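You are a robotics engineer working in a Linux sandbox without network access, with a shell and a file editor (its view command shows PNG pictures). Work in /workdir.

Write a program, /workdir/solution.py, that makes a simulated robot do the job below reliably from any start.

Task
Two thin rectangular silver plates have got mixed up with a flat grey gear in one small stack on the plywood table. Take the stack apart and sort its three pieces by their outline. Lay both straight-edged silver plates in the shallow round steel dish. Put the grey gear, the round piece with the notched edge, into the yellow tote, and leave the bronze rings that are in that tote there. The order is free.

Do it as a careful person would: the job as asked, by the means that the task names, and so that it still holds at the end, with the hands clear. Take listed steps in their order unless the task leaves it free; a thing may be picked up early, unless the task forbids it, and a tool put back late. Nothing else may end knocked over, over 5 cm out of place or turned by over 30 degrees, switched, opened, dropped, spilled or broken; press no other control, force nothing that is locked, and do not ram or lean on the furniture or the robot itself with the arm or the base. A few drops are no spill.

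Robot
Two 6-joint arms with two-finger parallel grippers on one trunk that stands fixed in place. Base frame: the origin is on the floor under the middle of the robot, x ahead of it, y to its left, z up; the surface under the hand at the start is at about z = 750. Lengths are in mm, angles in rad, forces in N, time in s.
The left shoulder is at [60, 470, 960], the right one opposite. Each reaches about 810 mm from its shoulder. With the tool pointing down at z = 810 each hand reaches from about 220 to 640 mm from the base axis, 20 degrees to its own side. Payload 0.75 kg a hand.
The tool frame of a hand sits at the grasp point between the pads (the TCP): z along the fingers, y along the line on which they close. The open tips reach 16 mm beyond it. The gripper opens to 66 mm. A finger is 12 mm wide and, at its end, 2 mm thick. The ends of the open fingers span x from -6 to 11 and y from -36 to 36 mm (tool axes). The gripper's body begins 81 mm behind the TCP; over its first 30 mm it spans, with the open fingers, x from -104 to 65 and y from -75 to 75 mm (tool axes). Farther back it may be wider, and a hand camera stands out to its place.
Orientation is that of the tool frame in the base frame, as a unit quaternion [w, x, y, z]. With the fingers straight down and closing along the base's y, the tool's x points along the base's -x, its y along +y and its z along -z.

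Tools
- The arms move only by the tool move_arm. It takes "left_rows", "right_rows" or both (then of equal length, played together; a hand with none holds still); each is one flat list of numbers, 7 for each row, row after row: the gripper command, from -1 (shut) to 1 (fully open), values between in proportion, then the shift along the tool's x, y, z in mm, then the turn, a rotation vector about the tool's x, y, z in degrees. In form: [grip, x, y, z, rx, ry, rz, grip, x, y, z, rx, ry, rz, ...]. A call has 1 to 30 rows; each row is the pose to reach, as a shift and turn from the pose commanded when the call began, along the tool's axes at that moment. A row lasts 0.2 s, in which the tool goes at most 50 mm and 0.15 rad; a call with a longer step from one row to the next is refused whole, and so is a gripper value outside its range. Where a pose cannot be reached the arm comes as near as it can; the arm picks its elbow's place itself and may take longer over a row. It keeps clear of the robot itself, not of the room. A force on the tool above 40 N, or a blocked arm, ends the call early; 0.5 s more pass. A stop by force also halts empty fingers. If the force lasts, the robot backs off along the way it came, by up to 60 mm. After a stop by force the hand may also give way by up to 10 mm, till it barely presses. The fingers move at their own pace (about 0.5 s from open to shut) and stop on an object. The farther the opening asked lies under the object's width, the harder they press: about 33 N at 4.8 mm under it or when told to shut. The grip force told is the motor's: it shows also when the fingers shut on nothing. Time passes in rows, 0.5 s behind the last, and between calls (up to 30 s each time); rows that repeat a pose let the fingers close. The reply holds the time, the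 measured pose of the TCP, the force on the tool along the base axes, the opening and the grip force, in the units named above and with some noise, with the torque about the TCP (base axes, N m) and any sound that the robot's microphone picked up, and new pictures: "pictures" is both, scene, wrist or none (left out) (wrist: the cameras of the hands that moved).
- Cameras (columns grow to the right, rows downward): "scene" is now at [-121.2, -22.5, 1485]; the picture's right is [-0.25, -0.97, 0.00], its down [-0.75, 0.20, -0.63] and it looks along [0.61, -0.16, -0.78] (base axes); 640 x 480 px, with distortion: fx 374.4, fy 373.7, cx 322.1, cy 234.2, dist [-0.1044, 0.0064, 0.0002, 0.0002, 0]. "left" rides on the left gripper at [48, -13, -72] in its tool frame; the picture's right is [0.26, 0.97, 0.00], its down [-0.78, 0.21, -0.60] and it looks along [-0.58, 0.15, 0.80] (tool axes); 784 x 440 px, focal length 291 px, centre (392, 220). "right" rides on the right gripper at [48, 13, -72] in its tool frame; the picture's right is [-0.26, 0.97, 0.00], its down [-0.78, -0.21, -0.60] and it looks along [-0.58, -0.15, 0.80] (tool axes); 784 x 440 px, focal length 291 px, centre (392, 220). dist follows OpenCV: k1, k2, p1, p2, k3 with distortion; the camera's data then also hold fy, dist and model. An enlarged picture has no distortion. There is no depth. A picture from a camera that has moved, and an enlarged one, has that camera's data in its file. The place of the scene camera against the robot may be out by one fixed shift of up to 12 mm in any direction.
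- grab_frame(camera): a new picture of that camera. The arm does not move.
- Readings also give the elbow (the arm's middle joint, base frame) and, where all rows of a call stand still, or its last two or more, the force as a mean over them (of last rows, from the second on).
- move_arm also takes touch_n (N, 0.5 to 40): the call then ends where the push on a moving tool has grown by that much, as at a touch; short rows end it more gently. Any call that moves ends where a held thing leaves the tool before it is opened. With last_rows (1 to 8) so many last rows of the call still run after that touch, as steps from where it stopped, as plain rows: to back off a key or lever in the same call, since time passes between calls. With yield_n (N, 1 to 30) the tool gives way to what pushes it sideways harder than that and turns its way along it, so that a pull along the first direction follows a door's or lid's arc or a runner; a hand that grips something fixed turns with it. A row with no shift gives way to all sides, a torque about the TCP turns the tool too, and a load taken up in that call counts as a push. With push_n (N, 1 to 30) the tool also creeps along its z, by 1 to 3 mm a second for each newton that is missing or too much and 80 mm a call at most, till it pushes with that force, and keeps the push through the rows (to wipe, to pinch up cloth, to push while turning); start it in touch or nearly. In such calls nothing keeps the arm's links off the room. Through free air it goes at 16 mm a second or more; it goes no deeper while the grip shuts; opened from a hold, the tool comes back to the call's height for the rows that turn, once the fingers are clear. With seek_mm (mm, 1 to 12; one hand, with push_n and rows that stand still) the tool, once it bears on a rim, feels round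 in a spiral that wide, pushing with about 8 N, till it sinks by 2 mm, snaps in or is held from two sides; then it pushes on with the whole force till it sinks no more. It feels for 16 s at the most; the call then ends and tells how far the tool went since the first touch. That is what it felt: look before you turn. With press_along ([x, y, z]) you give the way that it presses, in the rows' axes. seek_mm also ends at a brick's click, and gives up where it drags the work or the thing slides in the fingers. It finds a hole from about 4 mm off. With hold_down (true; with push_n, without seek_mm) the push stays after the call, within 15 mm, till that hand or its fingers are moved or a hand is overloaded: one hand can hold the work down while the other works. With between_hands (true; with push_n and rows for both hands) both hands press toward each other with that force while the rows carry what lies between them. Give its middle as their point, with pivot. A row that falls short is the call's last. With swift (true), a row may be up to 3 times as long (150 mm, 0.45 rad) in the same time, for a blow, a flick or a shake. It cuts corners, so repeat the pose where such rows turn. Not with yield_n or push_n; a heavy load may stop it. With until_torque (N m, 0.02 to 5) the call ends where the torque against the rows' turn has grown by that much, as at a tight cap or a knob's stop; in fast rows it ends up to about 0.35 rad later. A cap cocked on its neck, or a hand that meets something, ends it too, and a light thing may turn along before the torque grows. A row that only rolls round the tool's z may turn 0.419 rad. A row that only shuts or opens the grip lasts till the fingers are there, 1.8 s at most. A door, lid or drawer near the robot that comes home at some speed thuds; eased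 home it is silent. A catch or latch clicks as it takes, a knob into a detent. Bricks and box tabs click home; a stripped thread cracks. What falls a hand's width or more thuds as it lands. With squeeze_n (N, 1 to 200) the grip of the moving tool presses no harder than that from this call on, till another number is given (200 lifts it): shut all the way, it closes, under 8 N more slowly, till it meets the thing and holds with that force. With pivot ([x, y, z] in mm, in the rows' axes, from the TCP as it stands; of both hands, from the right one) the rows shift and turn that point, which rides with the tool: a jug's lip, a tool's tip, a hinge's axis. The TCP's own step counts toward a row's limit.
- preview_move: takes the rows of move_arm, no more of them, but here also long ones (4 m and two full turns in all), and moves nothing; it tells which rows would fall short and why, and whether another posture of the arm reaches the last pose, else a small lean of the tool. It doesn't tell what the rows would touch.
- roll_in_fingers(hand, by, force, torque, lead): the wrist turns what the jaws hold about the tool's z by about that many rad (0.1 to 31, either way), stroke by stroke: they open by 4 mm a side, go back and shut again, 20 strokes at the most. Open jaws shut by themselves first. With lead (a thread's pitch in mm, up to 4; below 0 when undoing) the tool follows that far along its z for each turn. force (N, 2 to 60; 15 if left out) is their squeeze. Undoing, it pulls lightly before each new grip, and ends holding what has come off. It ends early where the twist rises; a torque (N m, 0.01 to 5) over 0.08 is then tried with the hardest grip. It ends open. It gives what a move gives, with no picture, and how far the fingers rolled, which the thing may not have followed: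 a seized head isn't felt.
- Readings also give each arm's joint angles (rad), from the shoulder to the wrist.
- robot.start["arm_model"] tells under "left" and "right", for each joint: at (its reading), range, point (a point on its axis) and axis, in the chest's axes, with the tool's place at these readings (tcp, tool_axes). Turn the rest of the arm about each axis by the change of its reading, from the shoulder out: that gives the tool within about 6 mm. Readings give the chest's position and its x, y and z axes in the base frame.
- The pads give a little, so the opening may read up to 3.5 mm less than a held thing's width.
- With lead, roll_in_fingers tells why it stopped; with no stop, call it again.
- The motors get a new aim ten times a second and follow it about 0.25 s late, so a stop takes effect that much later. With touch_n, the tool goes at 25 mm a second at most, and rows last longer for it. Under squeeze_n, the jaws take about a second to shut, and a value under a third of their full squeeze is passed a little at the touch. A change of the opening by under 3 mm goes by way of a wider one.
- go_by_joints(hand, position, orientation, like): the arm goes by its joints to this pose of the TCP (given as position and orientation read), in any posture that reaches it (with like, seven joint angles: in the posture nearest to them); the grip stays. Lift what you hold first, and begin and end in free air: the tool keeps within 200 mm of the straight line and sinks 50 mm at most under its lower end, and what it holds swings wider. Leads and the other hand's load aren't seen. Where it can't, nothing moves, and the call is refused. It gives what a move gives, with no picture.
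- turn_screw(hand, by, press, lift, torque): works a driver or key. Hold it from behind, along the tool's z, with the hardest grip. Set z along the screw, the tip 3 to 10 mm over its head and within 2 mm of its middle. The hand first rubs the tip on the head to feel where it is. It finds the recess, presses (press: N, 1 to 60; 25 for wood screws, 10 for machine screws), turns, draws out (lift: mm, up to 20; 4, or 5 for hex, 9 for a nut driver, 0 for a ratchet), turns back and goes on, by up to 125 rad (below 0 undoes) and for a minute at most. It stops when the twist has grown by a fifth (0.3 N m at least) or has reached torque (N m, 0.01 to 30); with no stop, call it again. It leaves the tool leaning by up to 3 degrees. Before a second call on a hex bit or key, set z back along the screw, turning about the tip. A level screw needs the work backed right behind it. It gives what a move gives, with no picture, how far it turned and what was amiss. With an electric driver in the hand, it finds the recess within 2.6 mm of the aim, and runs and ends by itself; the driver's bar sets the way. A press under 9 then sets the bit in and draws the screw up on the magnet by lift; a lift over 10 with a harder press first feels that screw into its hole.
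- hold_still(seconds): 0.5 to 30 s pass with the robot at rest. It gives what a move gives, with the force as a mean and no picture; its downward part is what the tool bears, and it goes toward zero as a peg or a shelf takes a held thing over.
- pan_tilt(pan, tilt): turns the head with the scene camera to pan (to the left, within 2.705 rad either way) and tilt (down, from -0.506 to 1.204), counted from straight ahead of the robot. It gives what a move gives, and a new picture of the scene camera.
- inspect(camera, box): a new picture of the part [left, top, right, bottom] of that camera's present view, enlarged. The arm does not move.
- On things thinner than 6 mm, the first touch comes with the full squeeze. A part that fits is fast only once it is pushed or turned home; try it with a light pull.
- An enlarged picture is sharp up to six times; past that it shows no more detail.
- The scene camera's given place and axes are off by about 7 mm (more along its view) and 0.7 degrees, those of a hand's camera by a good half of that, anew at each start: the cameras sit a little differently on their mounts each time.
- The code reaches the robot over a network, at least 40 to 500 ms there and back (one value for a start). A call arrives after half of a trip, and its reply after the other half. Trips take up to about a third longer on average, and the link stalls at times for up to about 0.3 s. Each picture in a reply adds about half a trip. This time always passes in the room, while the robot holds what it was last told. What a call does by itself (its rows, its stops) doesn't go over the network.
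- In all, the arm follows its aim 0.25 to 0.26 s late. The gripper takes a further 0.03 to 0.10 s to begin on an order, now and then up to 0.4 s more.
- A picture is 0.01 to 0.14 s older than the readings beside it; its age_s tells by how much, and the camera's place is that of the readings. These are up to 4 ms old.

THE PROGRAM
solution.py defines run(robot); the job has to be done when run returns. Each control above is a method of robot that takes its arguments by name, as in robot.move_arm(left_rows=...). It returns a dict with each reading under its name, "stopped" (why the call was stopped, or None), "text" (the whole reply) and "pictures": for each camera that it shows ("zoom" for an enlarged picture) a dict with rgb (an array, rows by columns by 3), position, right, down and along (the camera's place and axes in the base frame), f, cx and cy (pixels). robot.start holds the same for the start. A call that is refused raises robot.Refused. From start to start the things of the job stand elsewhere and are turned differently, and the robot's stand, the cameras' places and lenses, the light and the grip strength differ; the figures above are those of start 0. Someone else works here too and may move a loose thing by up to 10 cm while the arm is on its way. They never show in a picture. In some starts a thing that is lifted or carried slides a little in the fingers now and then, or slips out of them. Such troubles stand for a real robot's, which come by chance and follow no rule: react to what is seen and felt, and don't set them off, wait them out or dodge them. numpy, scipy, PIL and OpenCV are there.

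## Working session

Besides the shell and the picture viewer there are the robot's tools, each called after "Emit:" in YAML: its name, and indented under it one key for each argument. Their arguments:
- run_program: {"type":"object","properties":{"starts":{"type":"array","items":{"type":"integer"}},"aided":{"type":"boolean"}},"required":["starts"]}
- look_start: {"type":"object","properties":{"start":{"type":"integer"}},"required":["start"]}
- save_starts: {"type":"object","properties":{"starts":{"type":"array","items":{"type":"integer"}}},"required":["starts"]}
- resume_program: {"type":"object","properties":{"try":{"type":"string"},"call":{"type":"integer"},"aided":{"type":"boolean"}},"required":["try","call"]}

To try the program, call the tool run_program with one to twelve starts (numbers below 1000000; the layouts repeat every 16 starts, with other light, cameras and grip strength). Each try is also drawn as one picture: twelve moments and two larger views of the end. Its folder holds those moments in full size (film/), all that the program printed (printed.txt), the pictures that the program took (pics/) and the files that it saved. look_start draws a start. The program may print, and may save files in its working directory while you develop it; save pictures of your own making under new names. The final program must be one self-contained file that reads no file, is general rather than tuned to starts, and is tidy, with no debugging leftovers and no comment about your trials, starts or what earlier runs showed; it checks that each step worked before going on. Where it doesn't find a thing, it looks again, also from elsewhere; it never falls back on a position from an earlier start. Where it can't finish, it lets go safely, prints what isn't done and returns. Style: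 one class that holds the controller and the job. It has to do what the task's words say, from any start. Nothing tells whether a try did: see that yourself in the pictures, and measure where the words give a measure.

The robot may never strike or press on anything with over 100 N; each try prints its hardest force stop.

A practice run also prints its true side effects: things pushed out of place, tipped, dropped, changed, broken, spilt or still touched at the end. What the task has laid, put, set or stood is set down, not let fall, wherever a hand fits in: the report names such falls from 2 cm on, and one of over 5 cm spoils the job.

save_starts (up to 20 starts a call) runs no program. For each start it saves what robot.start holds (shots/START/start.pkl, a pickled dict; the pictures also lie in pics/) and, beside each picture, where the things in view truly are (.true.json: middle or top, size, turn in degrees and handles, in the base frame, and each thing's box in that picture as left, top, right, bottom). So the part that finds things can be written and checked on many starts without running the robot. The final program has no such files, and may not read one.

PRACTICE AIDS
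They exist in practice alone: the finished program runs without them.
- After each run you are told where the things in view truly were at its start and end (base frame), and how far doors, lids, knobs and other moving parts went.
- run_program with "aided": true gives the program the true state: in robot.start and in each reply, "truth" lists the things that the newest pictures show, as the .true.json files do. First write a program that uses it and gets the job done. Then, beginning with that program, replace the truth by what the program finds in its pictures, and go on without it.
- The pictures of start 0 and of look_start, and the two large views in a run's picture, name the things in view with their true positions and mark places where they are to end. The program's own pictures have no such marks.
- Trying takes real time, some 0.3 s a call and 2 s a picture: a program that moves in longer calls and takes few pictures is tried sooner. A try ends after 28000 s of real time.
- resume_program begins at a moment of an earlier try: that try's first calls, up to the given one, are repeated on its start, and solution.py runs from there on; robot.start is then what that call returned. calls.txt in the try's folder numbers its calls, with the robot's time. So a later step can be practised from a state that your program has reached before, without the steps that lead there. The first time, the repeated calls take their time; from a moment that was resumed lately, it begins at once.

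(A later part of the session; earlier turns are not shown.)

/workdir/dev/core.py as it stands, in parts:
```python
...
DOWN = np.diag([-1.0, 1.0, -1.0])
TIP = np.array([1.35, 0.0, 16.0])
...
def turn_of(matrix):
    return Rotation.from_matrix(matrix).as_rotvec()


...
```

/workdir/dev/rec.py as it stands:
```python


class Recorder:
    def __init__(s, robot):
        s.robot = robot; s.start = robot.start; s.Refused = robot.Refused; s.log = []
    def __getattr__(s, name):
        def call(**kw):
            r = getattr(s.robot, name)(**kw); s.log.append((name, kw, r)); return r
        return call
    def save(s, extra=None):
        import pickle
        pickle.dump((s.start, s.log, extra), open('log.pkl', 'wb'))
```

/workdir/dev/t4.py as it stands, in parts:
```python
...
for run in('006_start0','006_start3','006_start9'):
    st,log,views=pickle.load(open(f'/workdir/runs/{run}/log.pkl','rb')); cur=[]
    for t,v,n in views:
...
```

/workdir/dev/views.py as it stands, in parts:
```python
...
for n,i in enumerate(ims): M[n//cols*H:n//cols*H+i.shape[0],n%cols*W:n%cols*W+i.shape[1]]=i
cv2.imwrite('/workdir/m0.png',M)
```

```bash
cd /workdir && cat > dev/views2.py <<'E'
import sys,pickle,cv2,numpy as np
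# views2.py cols scale crop(l,t,r,b|-) runs(comma) tags(comma)
cols,sc=int(sys.argv[1]),float(sys.argv[2]); crop=None if sys.argv[3]=='-' else [int(v) for v in sys.argv[3].split(',')]; tags=sys.argv[5].split(','); ims=[]
for run in sys.argv[4].split(','):
  st,log,views=pickle.load(open(f'/workdir/runs/{run}/log.pkl','rb'))
  for t,v,n in views:
    if not any(t==x or (x.endswith('*') and t.startswith(x[:-1])) for x in tags): continue
    i=v['rgb'][...,::-1]
    if crop: i=i[crop[1]:crop[3],crop[0]:crop[2]]
    i=cv2.resize(np.ascontiguousarray(i),None,fx=sc,fy=sc,interpolation=cv2.INTER_AREA if sc<1 else cv2.INTER_CUBIC); cv2.putText(i,f'{run[4:]} {t} {n}',(4,14),0,0.5,(0,0,255),1); ims.append(i)
H=max(i.shape[0] for i in ims);W=max(i.shape[1] for i in ims)
M=np.zeros((H*((len(ims)+cols-1)//cols),W*cols,3),np.uint8)
for n,i in enumerate(ims): M[n//cols*H:n//cols*H+i.shape[0],n%cols*W:n%cols*W+i.shape[1]]=i
cv2.imwrite('/workdir/m0.png',M)
E
python dev/views2.py 4 1.6 250,40,530,280 007_start13,007_start5,007_start11,007_start14,007_start4 down,lifted,slip; for s in 14 4 2 7; do echo == $s; grep -v way runs/007_start$s/printed.txt | head -42; done
```

```text
== 14
 go left 10.9 [290.   0. 882.] err [ 0.9 -0.2  2.9] F [-9.2, 22.2, -2.7] 66.2
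 go left 13.1 [290.   0. 842.] err [-0.2  0.3  0. ] F [2.4, -4.9, 6.3] 66.2
mount (array([-0.5,  5.3, -6.1]), np.float64(0.5549531879212422))
fit (array([284.5,  -3.8, 772.8]), array([ 2.1, -3.3,  1.4]), 0.058, 120)
  c [286.1   0.2 772.9] droop [ 2.7  2.4 -0. ]
 go left 16.8 [286.1   0.2 807.9] err [-1.  -0.7 -1.6] F [0.3, -0.4, 5.8] 66.2
fit (array([288.1,   0.2, 773. ]), array([2.6, 0.1, 0.2]), 0.038, 120)
  c [288.2   0.1 773.3] droop [2.8 2.2 0. ]
 go left 20.7 [288.2   0.1 785.3] err [0.3 0.1 0.1] F [0.4, -1.0, 5.9] 43.0
fit (array([288.7,  -0.4, 773.1]), array([2.7, 0.2, 0.2]), 0.032, 120)
  c [288.8  -0.4 773.4] droop [2.9 1.9 0. ]
 go left 23.0 [288.8  -0.4 770.4] err [1.6 0.  0.5] F [-7.9, 15.4, 4.3] 43.0
   feel 769.3 [-7.5, 15.9, 6.6]
   feel 769.2 [-8.1, 15.7, 7.8]
   feel 769.2 [-4.8, 10.3, 10.1]
depth 4.266664488625452
shut 34.8 32.5
 go left 31.6 [288.8  -0.4 798.4] err [-1.8 -0.6 -1.3] F [4.0, -5.2, -8.9] 34.8
 go left 34.1 [288.8  -0.4 830. ] err [-1.1  2.3 -1.2] F [-2.0, 0.7, -9.7] 34.8
 go left 38.3 [357. 226. 830.] err [ 3.5 -1.2  3.7] F [12.8, -10.8, -4.3] 34.8
 go left 41.9 [357. 226. 795.] err [0.1 0.7 0.9] F [3.9, -2.4, 6.3] 34.8
 go left 44.4 [357. 226. 772.] err [ 0.4  0.3 -1.5] F [3.1, -1.9, 6.4] 34.8
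   feel 767.7 [2.4, -1.7, 5.8]
   feel 765.7 [-2.5, 3.2, 11.2]
   feel 765.6 [2.3, -1.9, 18.1]
   feel 765.5 [-1.8, 2.1, 24.4]
floor 14.096912052795005
 go left 54.5 [357. 226. 850.] err [3.6 0.1 1.9] F [-0.8, 0.8, -10.7] 41.7
 go left 58.3 [361.6 225.5 900. ] err [ 0.3 -1.4  2.6] F [0.6, 1.0, -8.9] 66.2
 go right 65.3 [291.  -6. 877.] err [0.4 0.3 2.9] F [-9.1, -21.0, -2.1] 65.8
 go right 67.5 [291.  -6. 837.] err [-1.1  0.9 -1.9] F [2.2, 2.9, 5.7] 65.8
mount (array([ 6.5,  1.5, -4.3]), np.float64(0.8933117264969972))
fit (array([291.8,  -1.1, 755.4]), array([-5. , -0.6, -0.4]), 0.047, 92)
  c [291.3  -0.3 767.8] droop [ 0.6 -0.3  0. ]
 go right 71.2 [291.3  -0.3 802.8] err [1.4 2.9 2.3] F [-3.8, -9.3, 4.6] 65.8
fit (array([290.6,  -0.1, 755.2]), array([-4.9, -0.2,  0. ]), 0.043, 89)
  c [290.7  -0.  767.5] droop [ 0.6 -0.5  0. ]
 go right 75.7 [290.7  -0.  779.5] err [-1.1 -0.7 -0.9] F [2.8, 3.3, 4.7] 62.0
fit (array([291.4,  -0.6, 755. ]), array([-4.8,  0.3,  0.3]), 0.04, 87)
  c [291.5  -0.8 767.3] droop [ 0.2 -0.3  0. ]
 go right 78.3 [291.5  -0.8 760.3] err [-2.1 -2.7 -2.4] F [-3.0, -6.4, 5.1] 62.0
depth 9.360814857740024
== 4
 go left 10.3 [290.  50. 882.] err [ 0.3 -2.   2.2] F [-8.3, 16.8, -1.4] 66.0
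 go left 12.4 [290.  50. 842.] err [ 0.1 -0.3 -0.7] F [0.7, -4.1, 4.9] 66.0
mount (array([-4.3,  4.9, -3.2]), np.float64(0.3262641410214813))
fit (array([298.8,  52.3, 759.4]), array([ 4.1, 35.9, -4.3]), 0.192, 51)
  c [290.   50.  772.3] droop [0. 0. 0.]
 go left 15.9 [290.   50.  807.3] err [ 0.2  0.2 -0.4] F [0.7, -3.4, 4.9] 66.0
fit (array([290.7,  49.7, 776.8]), array([ 2.6, 14.4,  0.1]), 0.222, 71)
  c [290.   50.  772.6] droop [0. 0. 0.]
 go left 19.8 [290.   50.  784.6] err [ 0.2  1.8 -1.7] F [-2.9, 4.3, 3.5] 43.1
fit (array([292.6,  47.8, 770.5]), array([-0.5,  1.3, -7.6]), 0.129, 66)
  c [290.   50.  772.9] droop [0. 0. 0.]
 go left 22.1 [290.   50.  769.9] err [ 2.5 -1.3  2.5] F [2.0, -3.4, 5.0] 43.1
   feel 770.1 [1.3, -1.7, 5.8]
   feel 770.0 [1.1, -0.3, 10.2]
   feel 770.0 [0.1, 2.8, 13.6]
depth 2.9124277277462625
shut 0.0 19.7
 go left 30.5 [290.   50.  797.9] err [-0.6 -1.8  3.2] F [-0.4, -2.3, -8.3] 0.0
 go left 32.8 [290.  50. 830.] err [0.3 0.8 0.1] F [-0.8, 1.1, -8.0] 0.0
 go left 36.6 [382. 286. 830.] err [ 3.  -2.   3.7] F [12.1, -7.7, -4.3] 0.0
 go left 39.8 [382. 286. 795.] err [1.1 1.2 1.3] F [2.8, -0.6, 4.9] 0.0
 go left 42.4 [382. 286. 772.] err [ 0.4 -0.  -0.6] F [1.3, 0.2, 6.1] 0.0
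   feel 769.2 [2.9, -1.5, 5.6]
   feel 765.8 [1.4, 0.5, 5.7]
   feel 763.2 [0.7, -0.6, 6.7]
   feel 763.1 [-0.8, 0.1, 13.7]
   feel 763.1 [-6.8, 4.9, 23.2]
floor 12.194760026200015
 go left 53.3 [382. 286. 850.] err [-0.6  0.1  1.3] F [-2.3, -0.6, -9.2] 41.7
 go left 56.9 [382.1 286.  900. ] err [-1.3  1.4  1.1] F [-0.6, 0.4, -9.2] 65.6
 go right 64.3 [290.  49. 877.] err [0.7 0.3 0.1] F [-13.3, -29.3, -3.4] 65.9
 go right 66.4 [290.  49. 837.] err [-0.4  1.1 -0.6] F [3.9, 6.4, 5.4] 65.9
mount (array([-7.4, -0.8,  1.2]), np.float64(0.46180791195646254))
fit (array([286.8,  56.1, 755.2]), array([ -0.2, -12.9, -15.7]), 0.158, 43)
  c [290.   49.  767.3] droop [0. 0. 0.]
 go right 69.8 [290.   49.  802.3] err [-0.5 -0.3 -1.5] F [-0.1, 0.8, 4.4] 65.9
fit None
  c [290.   49.  767.6] droop [0. 0. 0.]
 go right 73.4 [290.   49.  779.6] err [ 1.2  0.2 -0.4] F [1.2, 2.4, 4.7] 62.1
fit (array([289.3,  52. , 754.5]), array([0.6, 5.4, 1.2]), 0.176, 40)
  c [290.   49.  767.9] droop [0. 0. 0.]
 go right 75.9 [290.   49.  760.9] err [ 1.2 -2.   0.3] F [-9.4, -22.3, 5.8] 62.1
== 2
 go left 9.4 [340.  50. 882.] err [ 0.9 -1.4  4.3] F [-10.8, 17.3, -2.4] 66.0
 go left 11.4 [340.  50. 842.] err [-0.3  0.  -3.1] F [0.6, -0.6, 5.2] 66.0
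mount (array([-0.6, -1.9, -3.3]), np.float64(0.9698047903619997))
fit (array([342.1,  51.3, 770.2]), array([ 2.3, -0.6, -1.3]), 0.047, 120)
  c [340.5  52.  770.5] droop [-0.8  1.2 -0. ]
 go left 14.1 [340.5  52.  805.5] err [-0.5  0.4 -0.9] F [1.7, -4.0, 6.1] 66.0
fit (array([341.4,  51.2, 770.1]), array([2.4, 0.3, 0.4]), 0.039, 120)
  c [341.7  51.  770.5] droop [-0.6  0.7 -0. ]
 go left 17.4 [341.7  51.  782.5] err [-0.6 -2.8  1.2] F [-7.7, 9.7, 3.7] 43.1
fit (array([342.2,  50.8, 770.3]), array([2.4, 0.3, 0.3]), 0.032, 120)
  c [342.3  50.7 770.6] droop [-0.4  0.3 -0. ]
 go left 19.7 [342.3  50.7 767.6] err [ 0.6 -0.3 -0.3] F [-10.0, 13.8, 4.4] 43.1
   feel 766.6 [-9.5, 13.3, 5.3]
   feel 766.4 [-9.4, 14.4, 8.5]
depth 4.182899973786675
shut 34.7 33.1
 go left 26.1 [342.3  50.7 795.6] err [-1.6 -0.4 -0.9] F [0.1, 0.7, -9.5] 34.7
 go left 28.2 [342.3  50.7 830. ] err [-0.2 -0.6  0.7] F [-1.4, 1.2, -9.7] 34.7
 go left 31.4 [448. 253. 830.] err [0.1 0.8 2.5] F [13.5, -8.5, -4.2] 34.7
 go left 34.2 [448. 253. 795.] err [-1.5  1.1 -1.1] F [2.1, -0.4, 5.1] 34.7
 go left 36.3 [448. 253. 772.] err [-0.9 -1.1  0.4] F [2.3, -1.5, 4.6] 34.7
   feel 769.7 [-0.5, 0.6, 6.3]
   feel 766.7 [3.9, -2.1, 5.8]
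   feel 764.0 [3.9, -3.1, 7.5]
   feel 763.9 [-2.5, 3.0, 13.2]
   feel 763.9 [-4.3, 4.9, 18.4]
floor 15.314369065099982
 go left 46.0 [448. 253. 850.] err [ 1.  -1.1  1.2] F [3.3, -2.7, -7.7] 41.8
 go left 49.1 [449.2 251.8 900. ] err [0.1 1.1 0.2] F [0.2, 0.3, -9.7] 66.0
 go right 56.0 [341.  46. 877.] err [-0.   1.8  1.1] F [-11.1, -22.6, -2.0] 66.1
 go right 58.0 [341.  46. 837.] err [ 0.7 -0.3 -4. ] F [17.3, 32.7, -0.7] 66.1
mount (array([-7.1, -0.2,  2.5]), np.float64(0.40394018404285137))
fit (array([344.4,  49.7, 756.5]), array([ 1.6, -1.5, -0.9]), 0.041, 92)
  c [343.1  51.8 768.9] droop [ 1.5 -0.9 -0. ]
 go right 60.9 [343.1  51.8 803.9] err [1.1 1.1 5.3] F [-13.0, -26.1, -0.3] 66.1
fit (array([343.4,  51.4, 756.4]), array([ 1.6,  0. , -0.2]), 0.045, 91)
  c [343.2  51.4 768.8] droop [ 1.7 -0.8 -0. ]
 go right 64.1 [343.2  51.4 780.8] err [-0.4  0.8 -0.2] F [2.4, 3.3, 5.5] 62.2
fit (array([343.2,  51.2, 756.2]), array([1.7, 0.5, 0.4]), 0.038, 89)
  c [343.4  51.  768.5] droop [ 1.1 -0.5 -0. ]
 go right 66.2 [343.4  51.  761.5] err [-0.7 -0.9 -2.3] F [-11.0, -18.5, 3.4] 62.2
depth 9.303803046053758
== 7
 go left 10.2 [290. -50. 882.] err [-0.6 -0.1  0.5] F [-13.4, 31.4, -5.3] 66.2
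 go left 12.2 [290. -50. 842.] err [-0.1 -0.9  0.8] F [1.4, -6.9, 5.8] 66.2
mount (array([-2.4,  4.6,  5.7]), np.float64(0.3292992953551117))
fit (array([291. , -53.7, 772.6]), array([ 1.4, -0.6, -2.9]), 0.051, 120)
  c [287.4 -52.9 772.9] droop [-2.4  1.7  0. ]
 go left 14.8 [287.4 -52.9 807.9] err [ 0.4  0.6 -1. ] F [3.2, -6.2, 5.8] 66.2
fit (array([288.3, -53.6, 772.6]), array([ 1.3, -0.2,  0.8]), 0.038, 120)
  c [288.8 -53.5 772.9] droop [-1.6  1.6  0. ]
 go left 18.1 [288.8 -53.5 784.9] err [-0.1 -2.   1. ] F [-11.4, 24.6, 2.7] 43.0
fit (array([288.7, -53.4, 772.8]), array([1.3, 0.2, 0.2]), 0.037, 120)
  c [288.8 -53.5 773.1] droop [-1.4  1.3  0. ]
 go left 20.2 [288.8 -53.5 770.1] err [ 0.9  1.6 -1.8] F [-2.9, 8.0, 4.8] 43.0
   feel 768.3 [-4.8, 11.5, 8.1]
   feel 768.2 [-3.5, 9.9, 10.0]
depth 4.950712653326491
shut 35.0 21.8
 go left 26.6 [288.8 -53.5 798.1] err [-0.6  0.2 -3.8] F [2.3, -4.6, -8.3] 35.0
 go left 28.7 [288.8 -53.5 830. ] err [-1.   2.  -1.3] F [-1.7, 2.6, -10.5] 35.0
 go left 32.0 [347. 134. 830.] err [ 1.4 -0.9  2.9] F [12.5, -16.2, -5.1] 35.0
 go left 34.7 [347. 134. 795.] err [ 0.5 -0.5  1.4] F [3.7, -2.8, 6.2] 35.0
 go left 37.0 [347. 134. 772.] err [-0.3 -0.4  0.3] F [2.6, -3.3, 6.3] 35.0
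   feel 769.5 [3.4, -3.2, 5.8]
   feel 766.1 [2.6, -1.4, 5.2]
   feel 764.5 [2.6, -1.6, 7.9]
   feel 764.2 [-1.0, 2.0, 12.8]
   feel 764.1 [-0.2, 0.4, 15.3]
floor 12.94964745305515
 go left 47.4 [347. 134. 850.] err [ 0.1 -0.6  2. ] F [-1.0, 1.1, -9.6] 42.0
 go left 50.4 [347.6 132.8 900. ] err [ 1.2 -0.1  0.4] F [-1.8, 0.7, -9.1] 65.9
 go right 56.4 [291. -52. 877.] err [1.3 1.9 2.6] F [-8.9, -16.7, -1.3] 66.1
 go right 58.0 [291. -52. 837.] err [ 0.2 -0.4  0.4] F [0.8, 4.2, 6.6] 66.1
mount (array([-5.2, -6.4, -0.9]), np.float64(0.46984067101565774))
fit (array([289.9, -41.9, 755.5]), array([ 0.8, -0.2, -0.6]), 0.048, 91)
  c [289.  -41.7 767.9] droop [ 0.6  0.2 -0. ]
 go right 60.6 [289.  -41.7 802.9] err [ 0.3  1.4 -0.4] F [-6.2, -14.2, 3.5] 66.1
fit (array([289.2, -42. , 754.8]), array([ 0.8,  0.4, -0.3]), 0.038, 89)
  c [289.  -42.3 767.1] droop [ 0.8  0.6 -0. ]
 go right 63.8 [289.  -42.3 779.1] err [-0.2  0.1  0.4] F [2.9, 2.4, 4.9] 62.2
fit (array([289. , -42.5, 754.7]), array([0.8, 0. , 0.2]), 0.038, 88)
  c [289.1 -42.5 767. ] droop [ 0.5  0.5 -0. ]
 go right 65.9 [289.1 -42.5 760. ] err [-0.6 -0.5 -0.6] F [-1.0, 0.5, 5.5] 62.2
depth 7.620011899421229
```

View /workdir/m0.png

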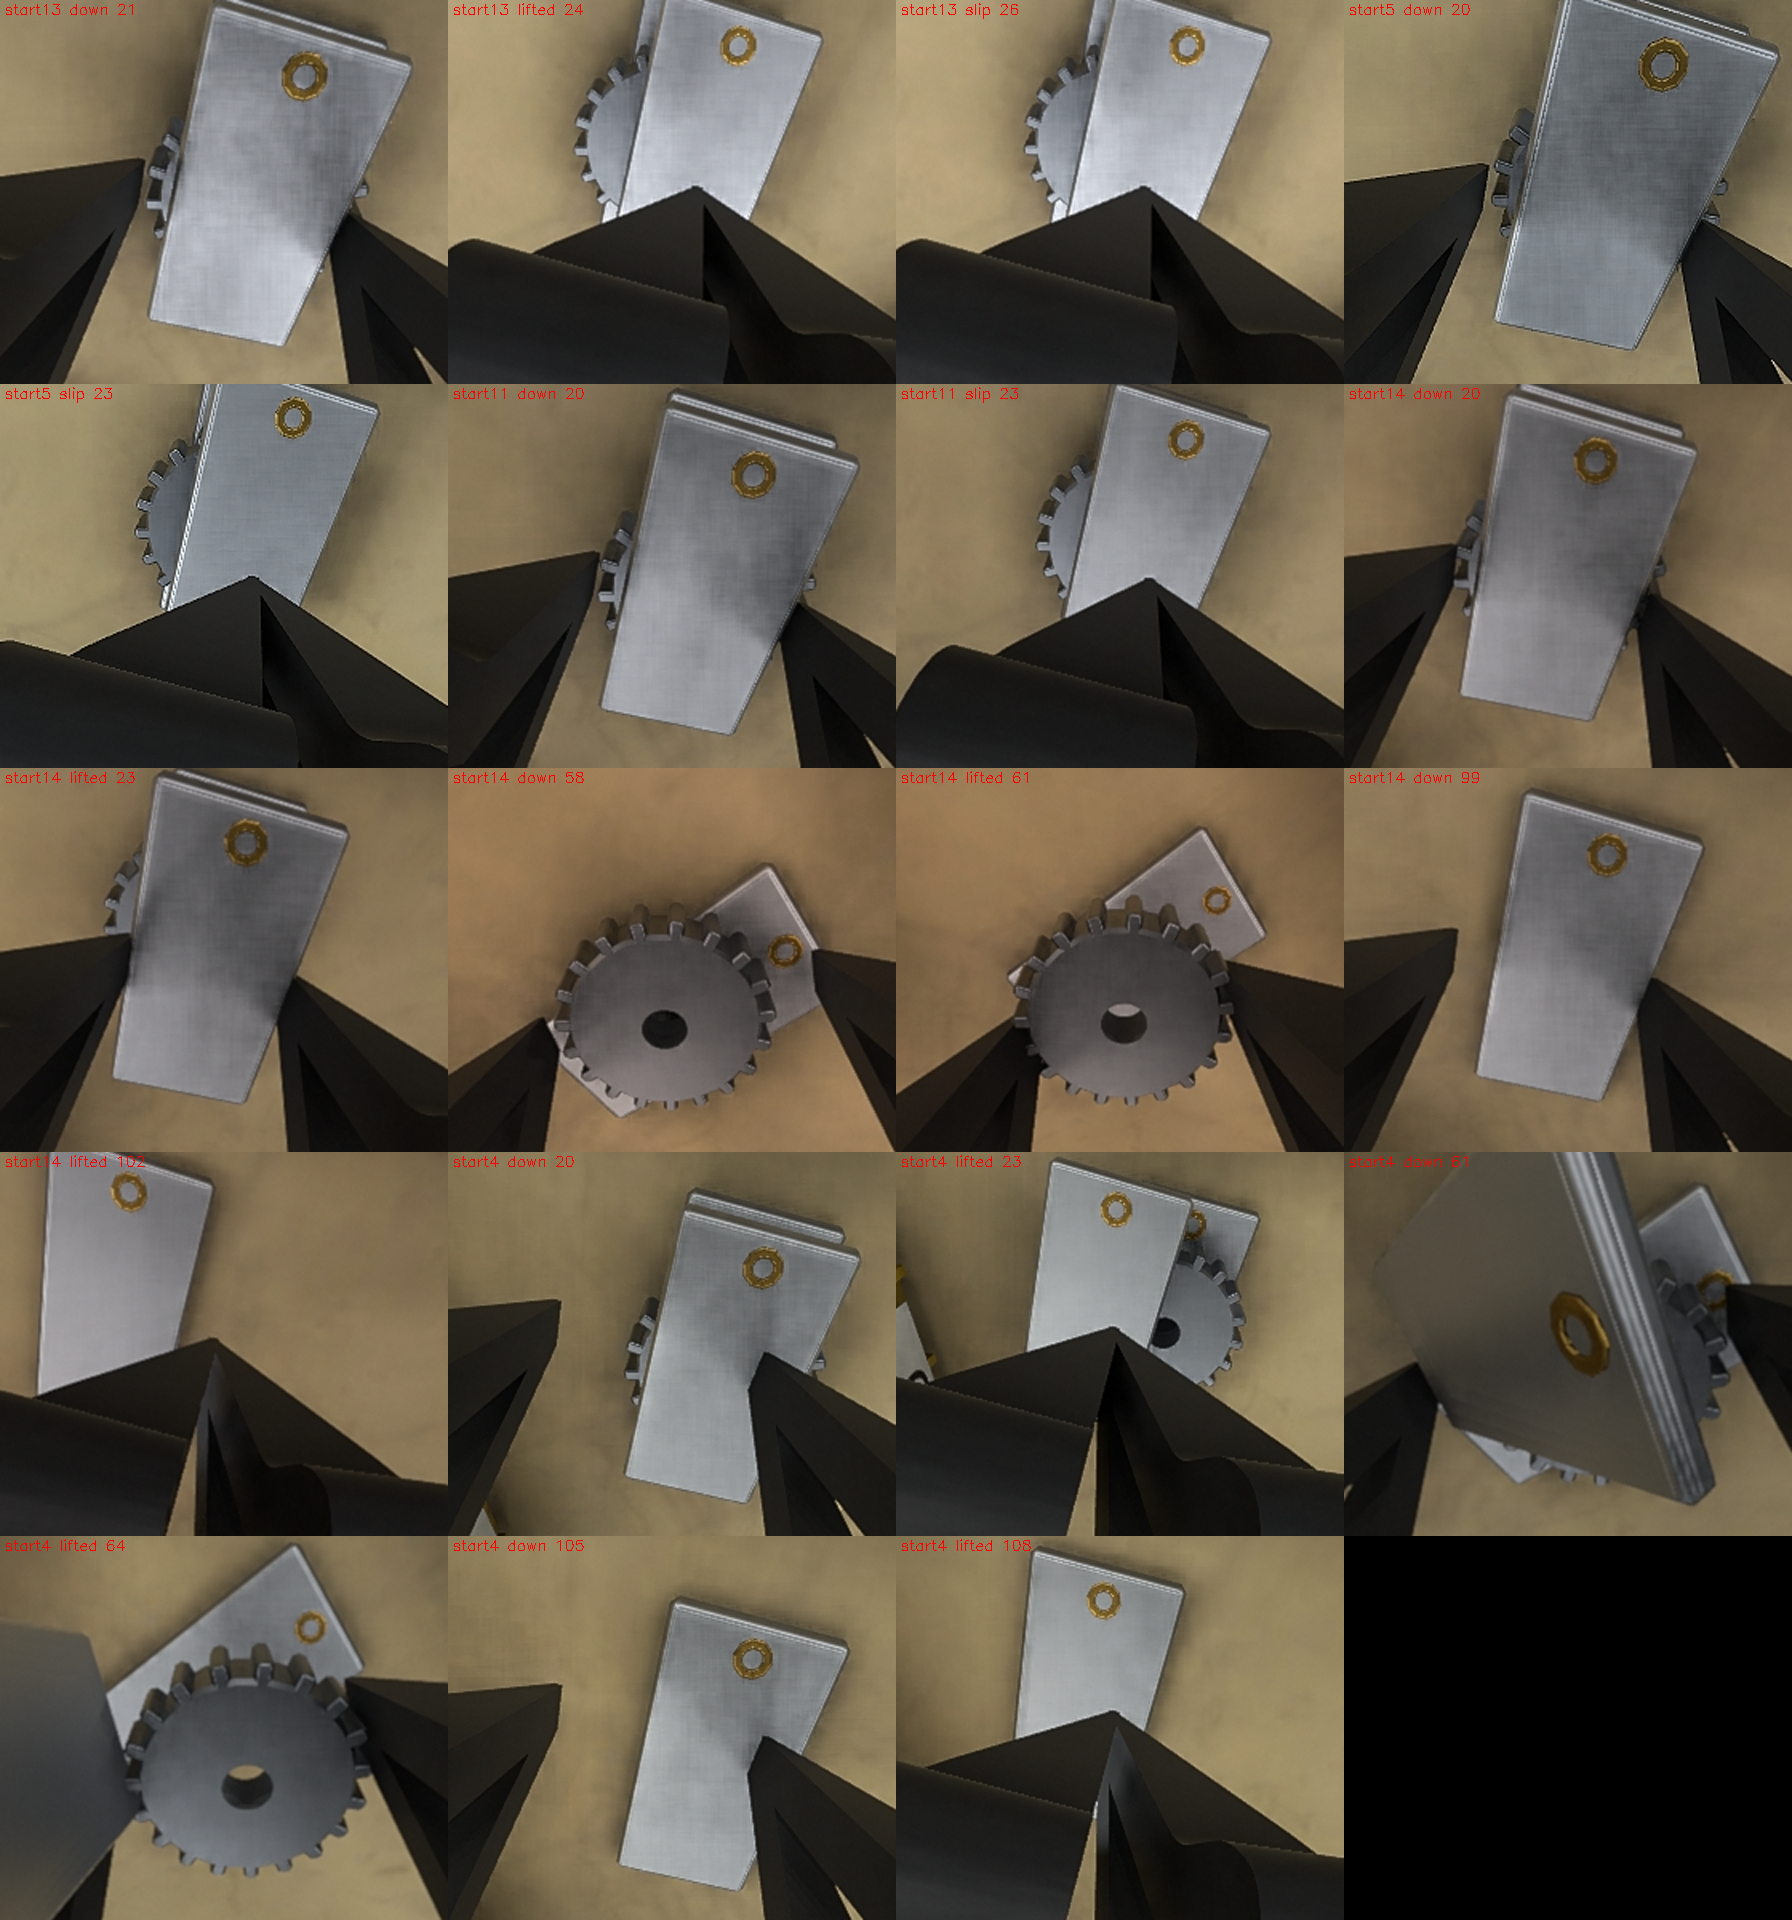

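```bash
cd /workdir && cat > dev/t5.py <<'E'
import pickle,sys,numpy as np
np.set_printoptions(precision=1,suppress=True,linewidth=200)
exec(open('/workdir/dev/core.py').read())
for run in sys.argv[1].split(','):
    st,log,views=pickle.load(open(f'/workdir/runs/{run}/log.pkl','rb'))
    n=[v[2] for v in views if v[0]=='plate2'][0]
    print(run)
    for i in range(n-3,min(n+13,len(log))):
        name,kw,r=log[i]
        if 'left_position' in r:
            w,x,y,z=r['left_orientation']; A=Rotation.from_quat([x,y,z,w]).as_matrix(); tip=np.array(r['left_position'])+A@TIP
            print(i,name,len(kw.get('left_rows',[]))//7,r['time'],tip,np.degrees(turn_of(A@DOWN.T)),r['left_opening'],r['left_grasp_force'],r['left_contact_force'],r['left_wrist_torque'],r['stopped'], [l for l in r['text'].split('\n') if 'sound' in l or 'hear' in l])
        else:
            t=r.get('truth'); t=t['things'] if isinstance(t,dict) else t
            print(i,name,[(q['name'],q['centre'],q['tilt']) for q in t or [] if q['name'] in('lot plate','spur gear')])
E
python dev/t5.py 007_start5,007_start11,007_start13,007_start14,007_start2
```

```text
007_start5
12 move_arm 3 18.6 [296.   60.6 801.9] [ 1.8 -0.7  1. ] 43.1 0.0 [2.3, -5.6, 5.1] [0.3, 0.26, 0.04] None []
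13 move_arm 6 20.6 [295.8  60.1 781.6] [ 2.4 -0.9  1.1] 43.1 0.0 [-1.3, 2.3, 4.7] [0.33, 0.27, 0.01] None []
14 inspect [('lot plate', [290.0, 50.0, 769.0], 0), ('spur gear', [290.0, 50.0, 761.0], 0), ('lot plate', [290.0, 50.0, 752.0], 0)]
15 move_arm 6 22.9 [298.2  57.8 768.3] [ 1.8 -0.9  1. ] 43.1 0.0 [-9.2, 13.7, 4.6] [0.41, 0.11, 0.03] None []
16 move_arm 2 24.1 [299.2  57.4 766.5] [ 1.8 -0.9  1. ] 43.1 0.0 [-7.0, 10.1, 4.8] [0.38, 0.12, 0.0] None []
17 move_arm 2 25.3 [299.7  56.9 766.1] [ 1.6 -1.   1. ] 43.1 0.2 [-4.2, 7.1, 7.2] [0.45, 0.17, -0.02] None []
18 move_arm 2 26.5 [300.   56.5 766. ] [ 1.5 -1.   1.1] 43.6 1.0 [-6.1, 10.8, 10.3] [0.54, 0.23, -0.01] None []
19 grab_frame [('lot plate', [290.0, 50.0, 769.0], 0), ('spur gear', [290.0, 50.0, 761.0], 0), ('lot plate', [290.0, 50.0, 752.0], 0)]
20 move_arm 5 28.8 [300.9  54.9 765.9] [ 1.3 -0.9  1.1] 35.1 26.5 [-8.2, 14.3, 10.1] [0.02, -0.1, 0.02] None []
21 move_arm 10 32.1 [298.1  58.8 797.4] [ 2.1 -0.5  0.9] 0.1 20.1 [-3.1, 3.9, -1.2] [-0.29, -0.24, -0.04] stopped in row 10 (left hand): the held thing left the tool; the commanded pose is now the measured one []
22 grab_frame [('lot plate', [289.0, 52.0, 769.0], 0), ('spur gear', [291.0, 45.0, 761.0], 0), ('lot plate', [291.0, 49.0, 752.0], 0)]
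23 move_arm 3 34.7 [298.3  58.7 797.4] [ 2.1 -0.6  0.9] 65.6 0.0 [-1.1, 1.2, -0.1] [-0.04, 0.06, 0.01] None []
24 move_arm 8 37.1 [299.8  54.9 872.2] [ 0.9 -1.3  0.8] 65.6 0.1 [-1.7, 1.8, -8.9] [-0.33, -0.23, 0.04] None []
25 grab_frame [('lot plate', [289.0, 52.0, 769.0], 0), ('spur gear', [291.0, 45.0, 761.0], 0), ('lot plate', [291.0, 49.0, 752.0], 0)]
26 move_arm 5 39.2 [300.5  53.7 906.9] [ 0.  -1.8  0.9] 65.6 0.1 [-0.3, 0.8, -8.2] [-0.33, -0.19, 0.01] None []
27 go_by_joints 0 41.3 [ 252.   421.9 1031.8] [ 0.5  0.6 -0.1] 65.6 0.0 [10.1, -3.2, 5.2] [-0.03, -0.41, 0.05] None []
007_start11
12 move_arm 3 16.1 [290.1   3.8 804.9] [-2.1  0.7 -6.3] 42.9 0.1 [-1.3, 1.2, 3.5] [-0.04, -0.14, -0.02] None []
13 move_arm 6 17.9 [291.7   1.6 785.9] [-1.8  0.1 -5.8] 42.9 0.1 [-7.7, 15.8, 4.1] [0.36, 0.29, 0.05] None []
14 inspect [('lot plate', [290.0, 0.0, 769.0], 0), ('spur gear', [290.0, 0.0, 761.0], 0), ('lot plate', [290.0, 0.0, 752.0], 0)]
15 move_arm 7 20.0 [291.7   0.7 769.7] [-1.7  0.6 -5.8] 42.9 0.2 [-6.8, 13.2, 4.6] [0.4, 0.15, -0.02] None []
16 move_arm 2 21.0 [292.2   0.2 768.2] [-1.7  0.6 -5.7] 43.4 0.2 [-6.3, 12.3, 5.3] [0.42, 0.12, -0.06] None []
17 move_arm 2 22.0 [292.5  -0.4 768.1] [-1.8  0.5 -5.8] 43.2 0.1 [-4.2, 7.2, 7.5] [0.52, 0.17, -0.03] None []
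18 move_arm 2 22.9 [293.   -1.1 768.6] [-1.9  0.3 -5.8] 43.3 1.2 [-3.6, 4.2, 10.0] [0.71, 0.2, -0.02] None []
19 grab_frame [('lot plate', [290.0, -1.0, 769.0], 0), ('spur gear', [290.0, -1.0, 761.0], 0), ('lot plate', [290.0, 0.0, 752.0], 0)]
20 move_arm 5 24.8 [293.4  -1.5 768.3] [-2.1  0.3 -5.6] 34.8 29.0 [-8.7, 17.3, 8.0] [-0.06, -0.18, -0.02] None []
21 move_arm 10 27.2 [292.6   0.8 793.9] [-1.7  0.7 -5.7] 0.0 20.5 [3.2, -5.9, 2.9] [0.43, 0.1, -0.04] stopped in row 9 (left hand): the held thing left the tool; the commanded pose is now the measured one []
22 grab_frame [('lot plate', [290.0, 0.0, 769.0], 0), ('spur gear', [291.0, -5.0, 761.0], 0), ('lot plate', [290.0, -1.0, 752.0], 0)]
23 move_arm 3 28.9 [292.6   0.9 793.6] [-1.7  0.7 -5.7] 65.7 0.0 [1.1, -2.2, 0.8] [0.09, 0.05, -0.02] None []
24 move_arm 8 31.0 [293.6  -0.6 868.8] [-2.4  0.2 -5.8] 65.7 0.1 [-1.3, 0.2, -8.5] [-0.47, -0.08, 0.02] None []
25 grab_frame [('lot plate', [290.0, 0.0, 769.0], 0), ('spur gear', [291.0, -5.0, 761.0], 0), ('lot plate', [290.0, -1.0, 752.0], 0)]
26 move_arm 5 32.8 [294.1   0.3 903.6] [-2.6 -0.2 -5.5] 65.7 0.0 [-0.7, 1.1, -8.2] [-0.36, -0.22, 0.01] None []
27 go_by_joints 0 34.8 [ 251.3  421.2 1030.9] [-0.1  0.6 -0.1] 65.7 0.2 [10.7, -4.1, 4.0] [-0.2, -0.39, 0.05] None []
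007_start13
12 move_arm 3 18.3 [286.2 -47.6 804.7] [-2.5  1.7 -0.9] 43.1 0.0 [9.7, -22.1, -3.7] [0.34, 0.04, -0.03] None []
13 move_arm 8 20.7 [291.  -51.  787.2] [-2.9  1.  -0.6] 43.1 0.0 [-10.3, 21.4, 3.0] [0.18, 0.22, -0.03] None []
14 inspect [('lot plate', [290.0, -50.0, 769.0], 0), ('spur gear', [290.0, -50.0, 761.0], 0), ('lot plate', [290.0, -50.0, 752.0], 0)]
15 move_arm 7 23.0 [289.7 -52.4 771.2] [-2.6  1.6 -0.8] 43.1 0.0 [-5.3, 14.0, 2.9] [0.1, -0.04, -0.05] None []
16 move_arm 2 24.1 [289.7 -52.5 770.5] [-2.6  1.6 -0.8] 43.1 0.1 [-2.5, 7.8, 5.3] [0.45, 0.11, -0.07] None []
17 move_arm 2 25.2 [289.7 -52.7 768.9] [-2.6  1.6 -0.8] 43.3 0.4 [-3.5, 8.5, 7.1] [0.54, 0.12, -0.07] None []
18 move_arm 2 26.3 [289.8 -52.9 768.8] [-2.6  1.6 -0.8] 42.9 0.8 [-4.9, 10.6, 8.8] [0.64, 0.19, -0.07] None []
19 move_arm 2 27.3 [290.3 -53.2 768.8] [-2.7  1.5 -0.8] 43.5 1.3 [-6.0, 14.2, 9.8] [0.7, 0.19, -0.08] None []
20 grab_frame [('lot plate', [290.0, -51.0, 769.0], 0), ('spur gear', [290.0, -51.0, 761.0], 0), ('lot plate', [290.0, -51.0, 752.0], 0)]
21 move_arm 5 29.5 [290.7 -55.3 768.9] [-3.3  1.5 -1. ] 34.9 32.8 [0.4, -0.4, 10.7] [0.74, 0.13, -0.08] None []
22 move_arm 10 32.2 [288.7 -49.4 796.2] [-1.9  1.9 -0.7] 0.0 19.7 [0.8, 1.1, -9.6] [-0.41, -0.12, 0.0] None []
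23 grab_frame [('lot plate', [289.0, -46.0, 769.0], 0), ('spur gear', [290.0, -55.0, 761.0], 0), ('lot plate', [290.0, -51.0, 752.0], 0)]
24 move_arm 7 33.3 [288.7 -49.8 797. ] [-1.9  1.9 -0.7] 0.0 18.9 [-3.4, 5.7, -0.2] [-0.13, -0.18, -0.03] stopped in row 1 (left hand): the held thing left the tool; the commanded pose is now the measured one []
25 grab_frame [('lot plate', [289.0, -46.0, 769.0], 0), ('spur gear', [290.0, -55.0, 761.0], 0), ('lot plate', [290.0, -51.0, 752.0], 0)]
26 move_arm 3 35.3 [288.7 -49.1 795.3] [-1.8  1.9 -0.7] 65.4 0.1 [3.4, -7.4, -1.2] [0.14, 0.24, 0.04] None []
27 move_arm 8 37.6 [289.4 -51.8 875. ] [-3.3  1.4 -0.9] 65.4 0.1 [-1.1, 1.2, -8.5] [-0.45, -0.18, -0.02] None []
007_start14
12 move_arm 3 18.7 [284.5  -0.4 805.7] [-3.2  1.6  2.4] 43.0 0.1 [-0.1, -1.2, 5.0] [0.25, 0.04, -0.06] None []
13 move_arm 6 20.7 [288.5   0.2 785.4] [-3.2  1.7  2.5] 43.0 0.0 [0.4, -1.0, 5.9] [0.4, 0.13, -0.03] None []
14 inspect [('lot plate', [290.0, 0.0, 769.0], 0), ('spur gear', [290.0, 0.0, 761.0], 0), ('lot plate', [290.0, 0.0, 752.0], 0)]
15 move_arm 6 23.0 [290.4  -0.4 771. ] [-2.9  1.8  2.9] 43.0 0.1 [-7.9, 15.4, 4.3] [0.37, 0.18, -0.07] None []
16 move_arm 2 24.2 [290.9  -1.  769.3] [-3.1  1.8  2.9] 43.0 0.7 [-7.5, 15.9, 6.6] [0.31, 0.1, -0.09] None []
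17 move_arm 2 25.3 [291.1  -1.3 769.2] [-3.1  1.7  2.9] 43.2 0.4 [-8.1, 15.7, 7.8] [0.5, 0.19, -0.1] None []
18 move_arm 2 26.5 [291.5  -2.3 769.2] [-3.2  1.7  2.9] 43.5 1.1 [-4.8, 10.3, 10.1] [0.64, 0.29, -0.1] None []
19 grab_frame [('lot plate', [291.0, -1.0, 769.0], 0), ('spur gear', [291.0, -1.0, 761.0], 0), ('lot plate', [290.0, -1.0, 752.0], 0)]
20 move_arm 5 28.8 [292.5  -3.6 769.4] [-3.7  1.4  2.9] 34.8 32.5 [-5.1, 10.3, 8.5] [0.08, 0.12, 0.02] None []
21 move_arm 10 31.6 [287.   -1.  797.2] [-2.9  1.7  2.8] 34.8 32.6 [4.0, -5.2, -8.9] [-0.41, -0.11, 0.03] None []
22 grab_frame [('lot plate', [287.0, -1.0, 797.0], 0), ('spur gear', [291.0, -6.0, 761.0], 0), ('lot plate', [291.0, -1.0, 752.0], 0)]
23 move_arm 7 34.1 [287.7   1.9 828.8] [-2.4  2.1  2.8] 34.8 33.0 [-2.0, 0.7, -9.7] [-0.33, -0.26, 0.03] None []
24 inspect [('lot plate', [288.0, 2.0, 829.0], 1), ('spur gear', [291.0, -6.0, 761.0], 0), ('lot plate', [291.0, -1.0, 752.0], 0)]
25 move_arm 15 38.3 [360.5 224.8 833.7] [-3.7  0.1  0.3] 34.8 32.8 [12.8, -10.8, -4.3] [0.25, 0.26, -0.02] None []
26 grab_frame [('lot plate', [359.0, 226.0, 834.0], 0), ('spur gear', [291.0, -6.0, 761.0], 0), ('lot plate', [291.0, -1.0, 752.0], 0)]
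27 inspect [('lot plate', [359.0, 226.0, 834.0], 0), ('spur gear', [291.0, -6.0, 761.0], 0), ('lot plate', [291.0, -1.0, 752.0], 0)]
007_start2
12 move_arm 3 15.6 [339.6  52.8 803.5] [-0.6 -1.3  2.7] 43.1 0.1 [3.2, -3.2, 5.3] [0.37, 0.3, 0.01] None []
13 move_arm 6 17.4 [341.1  48.2 783.7] [-1.  -1.   2.2] 43.1 0.0 [-7.7, 9.7, 3.7] [0.46, 0.18, 0.0] None []
14 inspect [('lot plate', [340.0, 50.0, 769.0], 0), ('spur gear', [340.0, 50.0, 761.0], 0), ('lot plate', [340.0, 50.0, 752.0], 0)]
15 move_arm 7 19.7 [342.8  50.5 767.3] [-0.2 -0.6  2.2] 43.1 0.1 [-10.0, 13.8, 4.4] [0.25, 0.24, 0.03] None []
16 move_arm 2 20.6 [343.4  50.1 766.6] [-0.2 -0.6  2.2] 43.1 0.1 [-9.5, 13.3, 5.3] [0.27, 0.24, 0.1] None []
17 move_arm 2 21.6 [343.8  49.3 766.4] [-0.3 -0.7  2.2] 43.1 0.1 [-9.4, 14.4, 8.5] [0.46, 0.37, 0.07] None []
18 grab_frame [('lot plate', [340.0, 50.0, 769.0], 0), ('spur gear', [340.0, 50.0, 761.0], 0), ('lot plate', [340.0, 50.0, 752.0], 0)]
19 move_arm 5 23.5 [344.5  48.6 766.4] [-0.3 -0.7  2.2] 34.7 33.1 [-6.9, 9.6, 7.6] [0.47, 0.24, -0.03] None []
20 move_arm 10 26.1 [340.6  50.4 794.7] [ 0.5 -0.3  2.5] 34.7 33.0 [0.1, 0.7, -9.5] [-0.33, -0.3, -0.05] None []
21 grab_frame [('lot plate', [337.0, 50.0, 798.0], 1), ('spur gear', [341.0, 46.0, 761.0], 0), ('lot plate', [340.0, 49.0, 752.0], 0)]
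22 move_arm 7 28.2 [342.   50.1 830.7] [ 0.2 -0.3  2.5] 34.7 33.6 [-1.4, 1.2, -9.7] [-0.38, -0.25, 0.02] None []
23 inspect [('lot plate', [339.0, 50.0, 834.0], 0), ('spur gear', [341.0, 46.0, 761.0], 0), ('lot plate', [340.0, 49.0, 752.0], 0)]
24 move_arm 13 31.4 [448.1 253.8 832.5] [ 0.1 -0.7  0.1] 34.7 33.3 [13.5, -8.5, -4.2] [0.25, 0.27, 0.0] None []
25 grab_frame [('lot plate', [445.0, 254.0, 835.0], 0), ('spur gear', [341.0, 46.0, 761.0], 0), ('lot plate', [340.0, 49.0, 752.0], 0)]
26 inspect [('lot plate', [445.0, 254.0, 835.0], 0), ('spur gear', [341.0, 46.0, 761.0], 0), ('lot plate', [340.0, 49.0, 752.0], 0)]
27 move_arm 10 34.2 [446.5 254.1 793.9] [ 0.3 -0.5 -0.3] 34.7 32.5 [2.1, -0.4, 5.1] [0.16, 0.47, 0.06] None []
```

View /workdir/runs/007_start5/film.png

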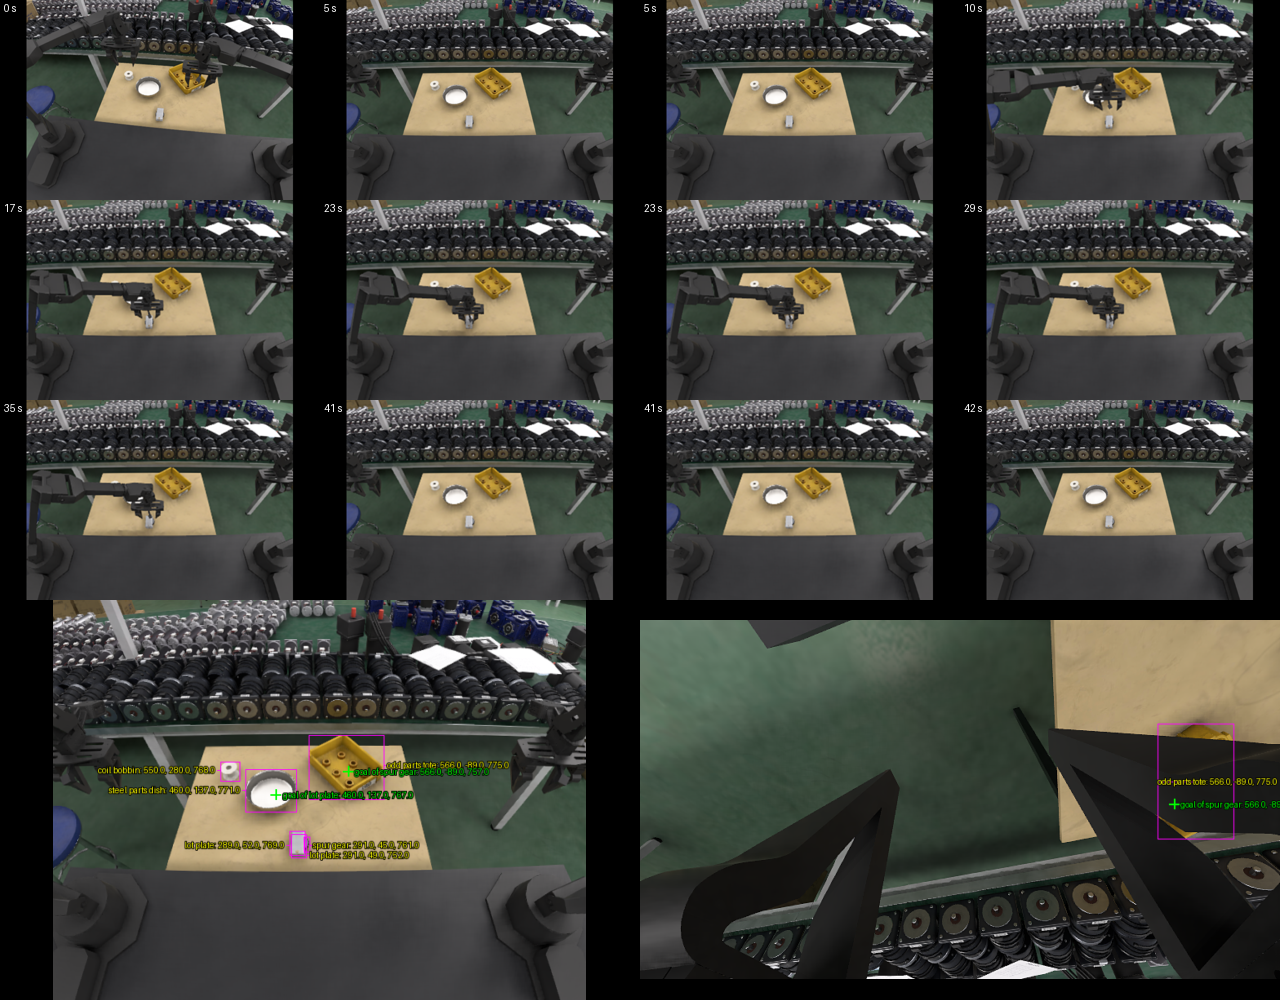

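```bash
cd /workdir && cat runs/007_start5/calls.txt | cut -c1-150 | head -30; cat > dev/exp1.py <<'E'
def run(robot):
    np.set_printoptions(precision=1,suppress=True,linewidth=200)
    views=[]; robot=Recorder(robot)
    def look(tag):
        r=robot.inspect(camera='left',box=[290,90,490,230]); t=r['truth']; t=t['things'] if isinstance(t,dict) else t
        print(tag,[(q['centre'],q['tilt'],q['yaw']) for q in t if q['name'] in('lot plate','spur gear')]); views.append((tag,r['pictures']['zoom'],len(robot.log)))
    def mv(g,z,n):
        r=robot.move_arm(left_rows=[v for i in range(n) for v in (g,0,0,-z*(i+1)/n,0,0,0)],pictures='none'); print(r['time'],r['left_position'],r['left_opening'],r['left_grasp_force'],r['left_contact_force'],r['stopped'])
    look('before'); mv(-1,0,5); look('shut')
    for i in range(11):
        mv(-1,5,2); look('up%d'%i)
    robot.save(views)
E
cat dev/core.py dev/rec.py dev/exp1.py > solution.py
```

```text
1 1.6 s go_by_joints
2 3.6 s go_by_joints
3 4.9 s pan_tilt
4 5.3 s inspect
5 5.7 s inspect
6 10.4 s move_arm
7 12.6 s move_arm
8 12.9 s grab_frame
9 13.3 s inspect
10 13.9 s inspect
11 16.6 s move_arm
12 16.9 s inspect
13 18.6 s move_arm
14 20.6 s move_arm
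15 20.8 s inspect
16 22.9 s move_arm
17 24.1 s move_arm
18 25.3 s move_arm
19 26.5 s move_arm
20 26.7 s grab_frame
21 28.8 s move_arm
22 32.1 s move_arm
23 32.4 s grab_frame
24 34.7 s move_arm
25 37.1 s move_arm
26 37.3 s grab_frame
27 39.2 s move_arm
28 41.3 s go_by_joints
29 41.6 s inspect
30 42.0 s inspect
```

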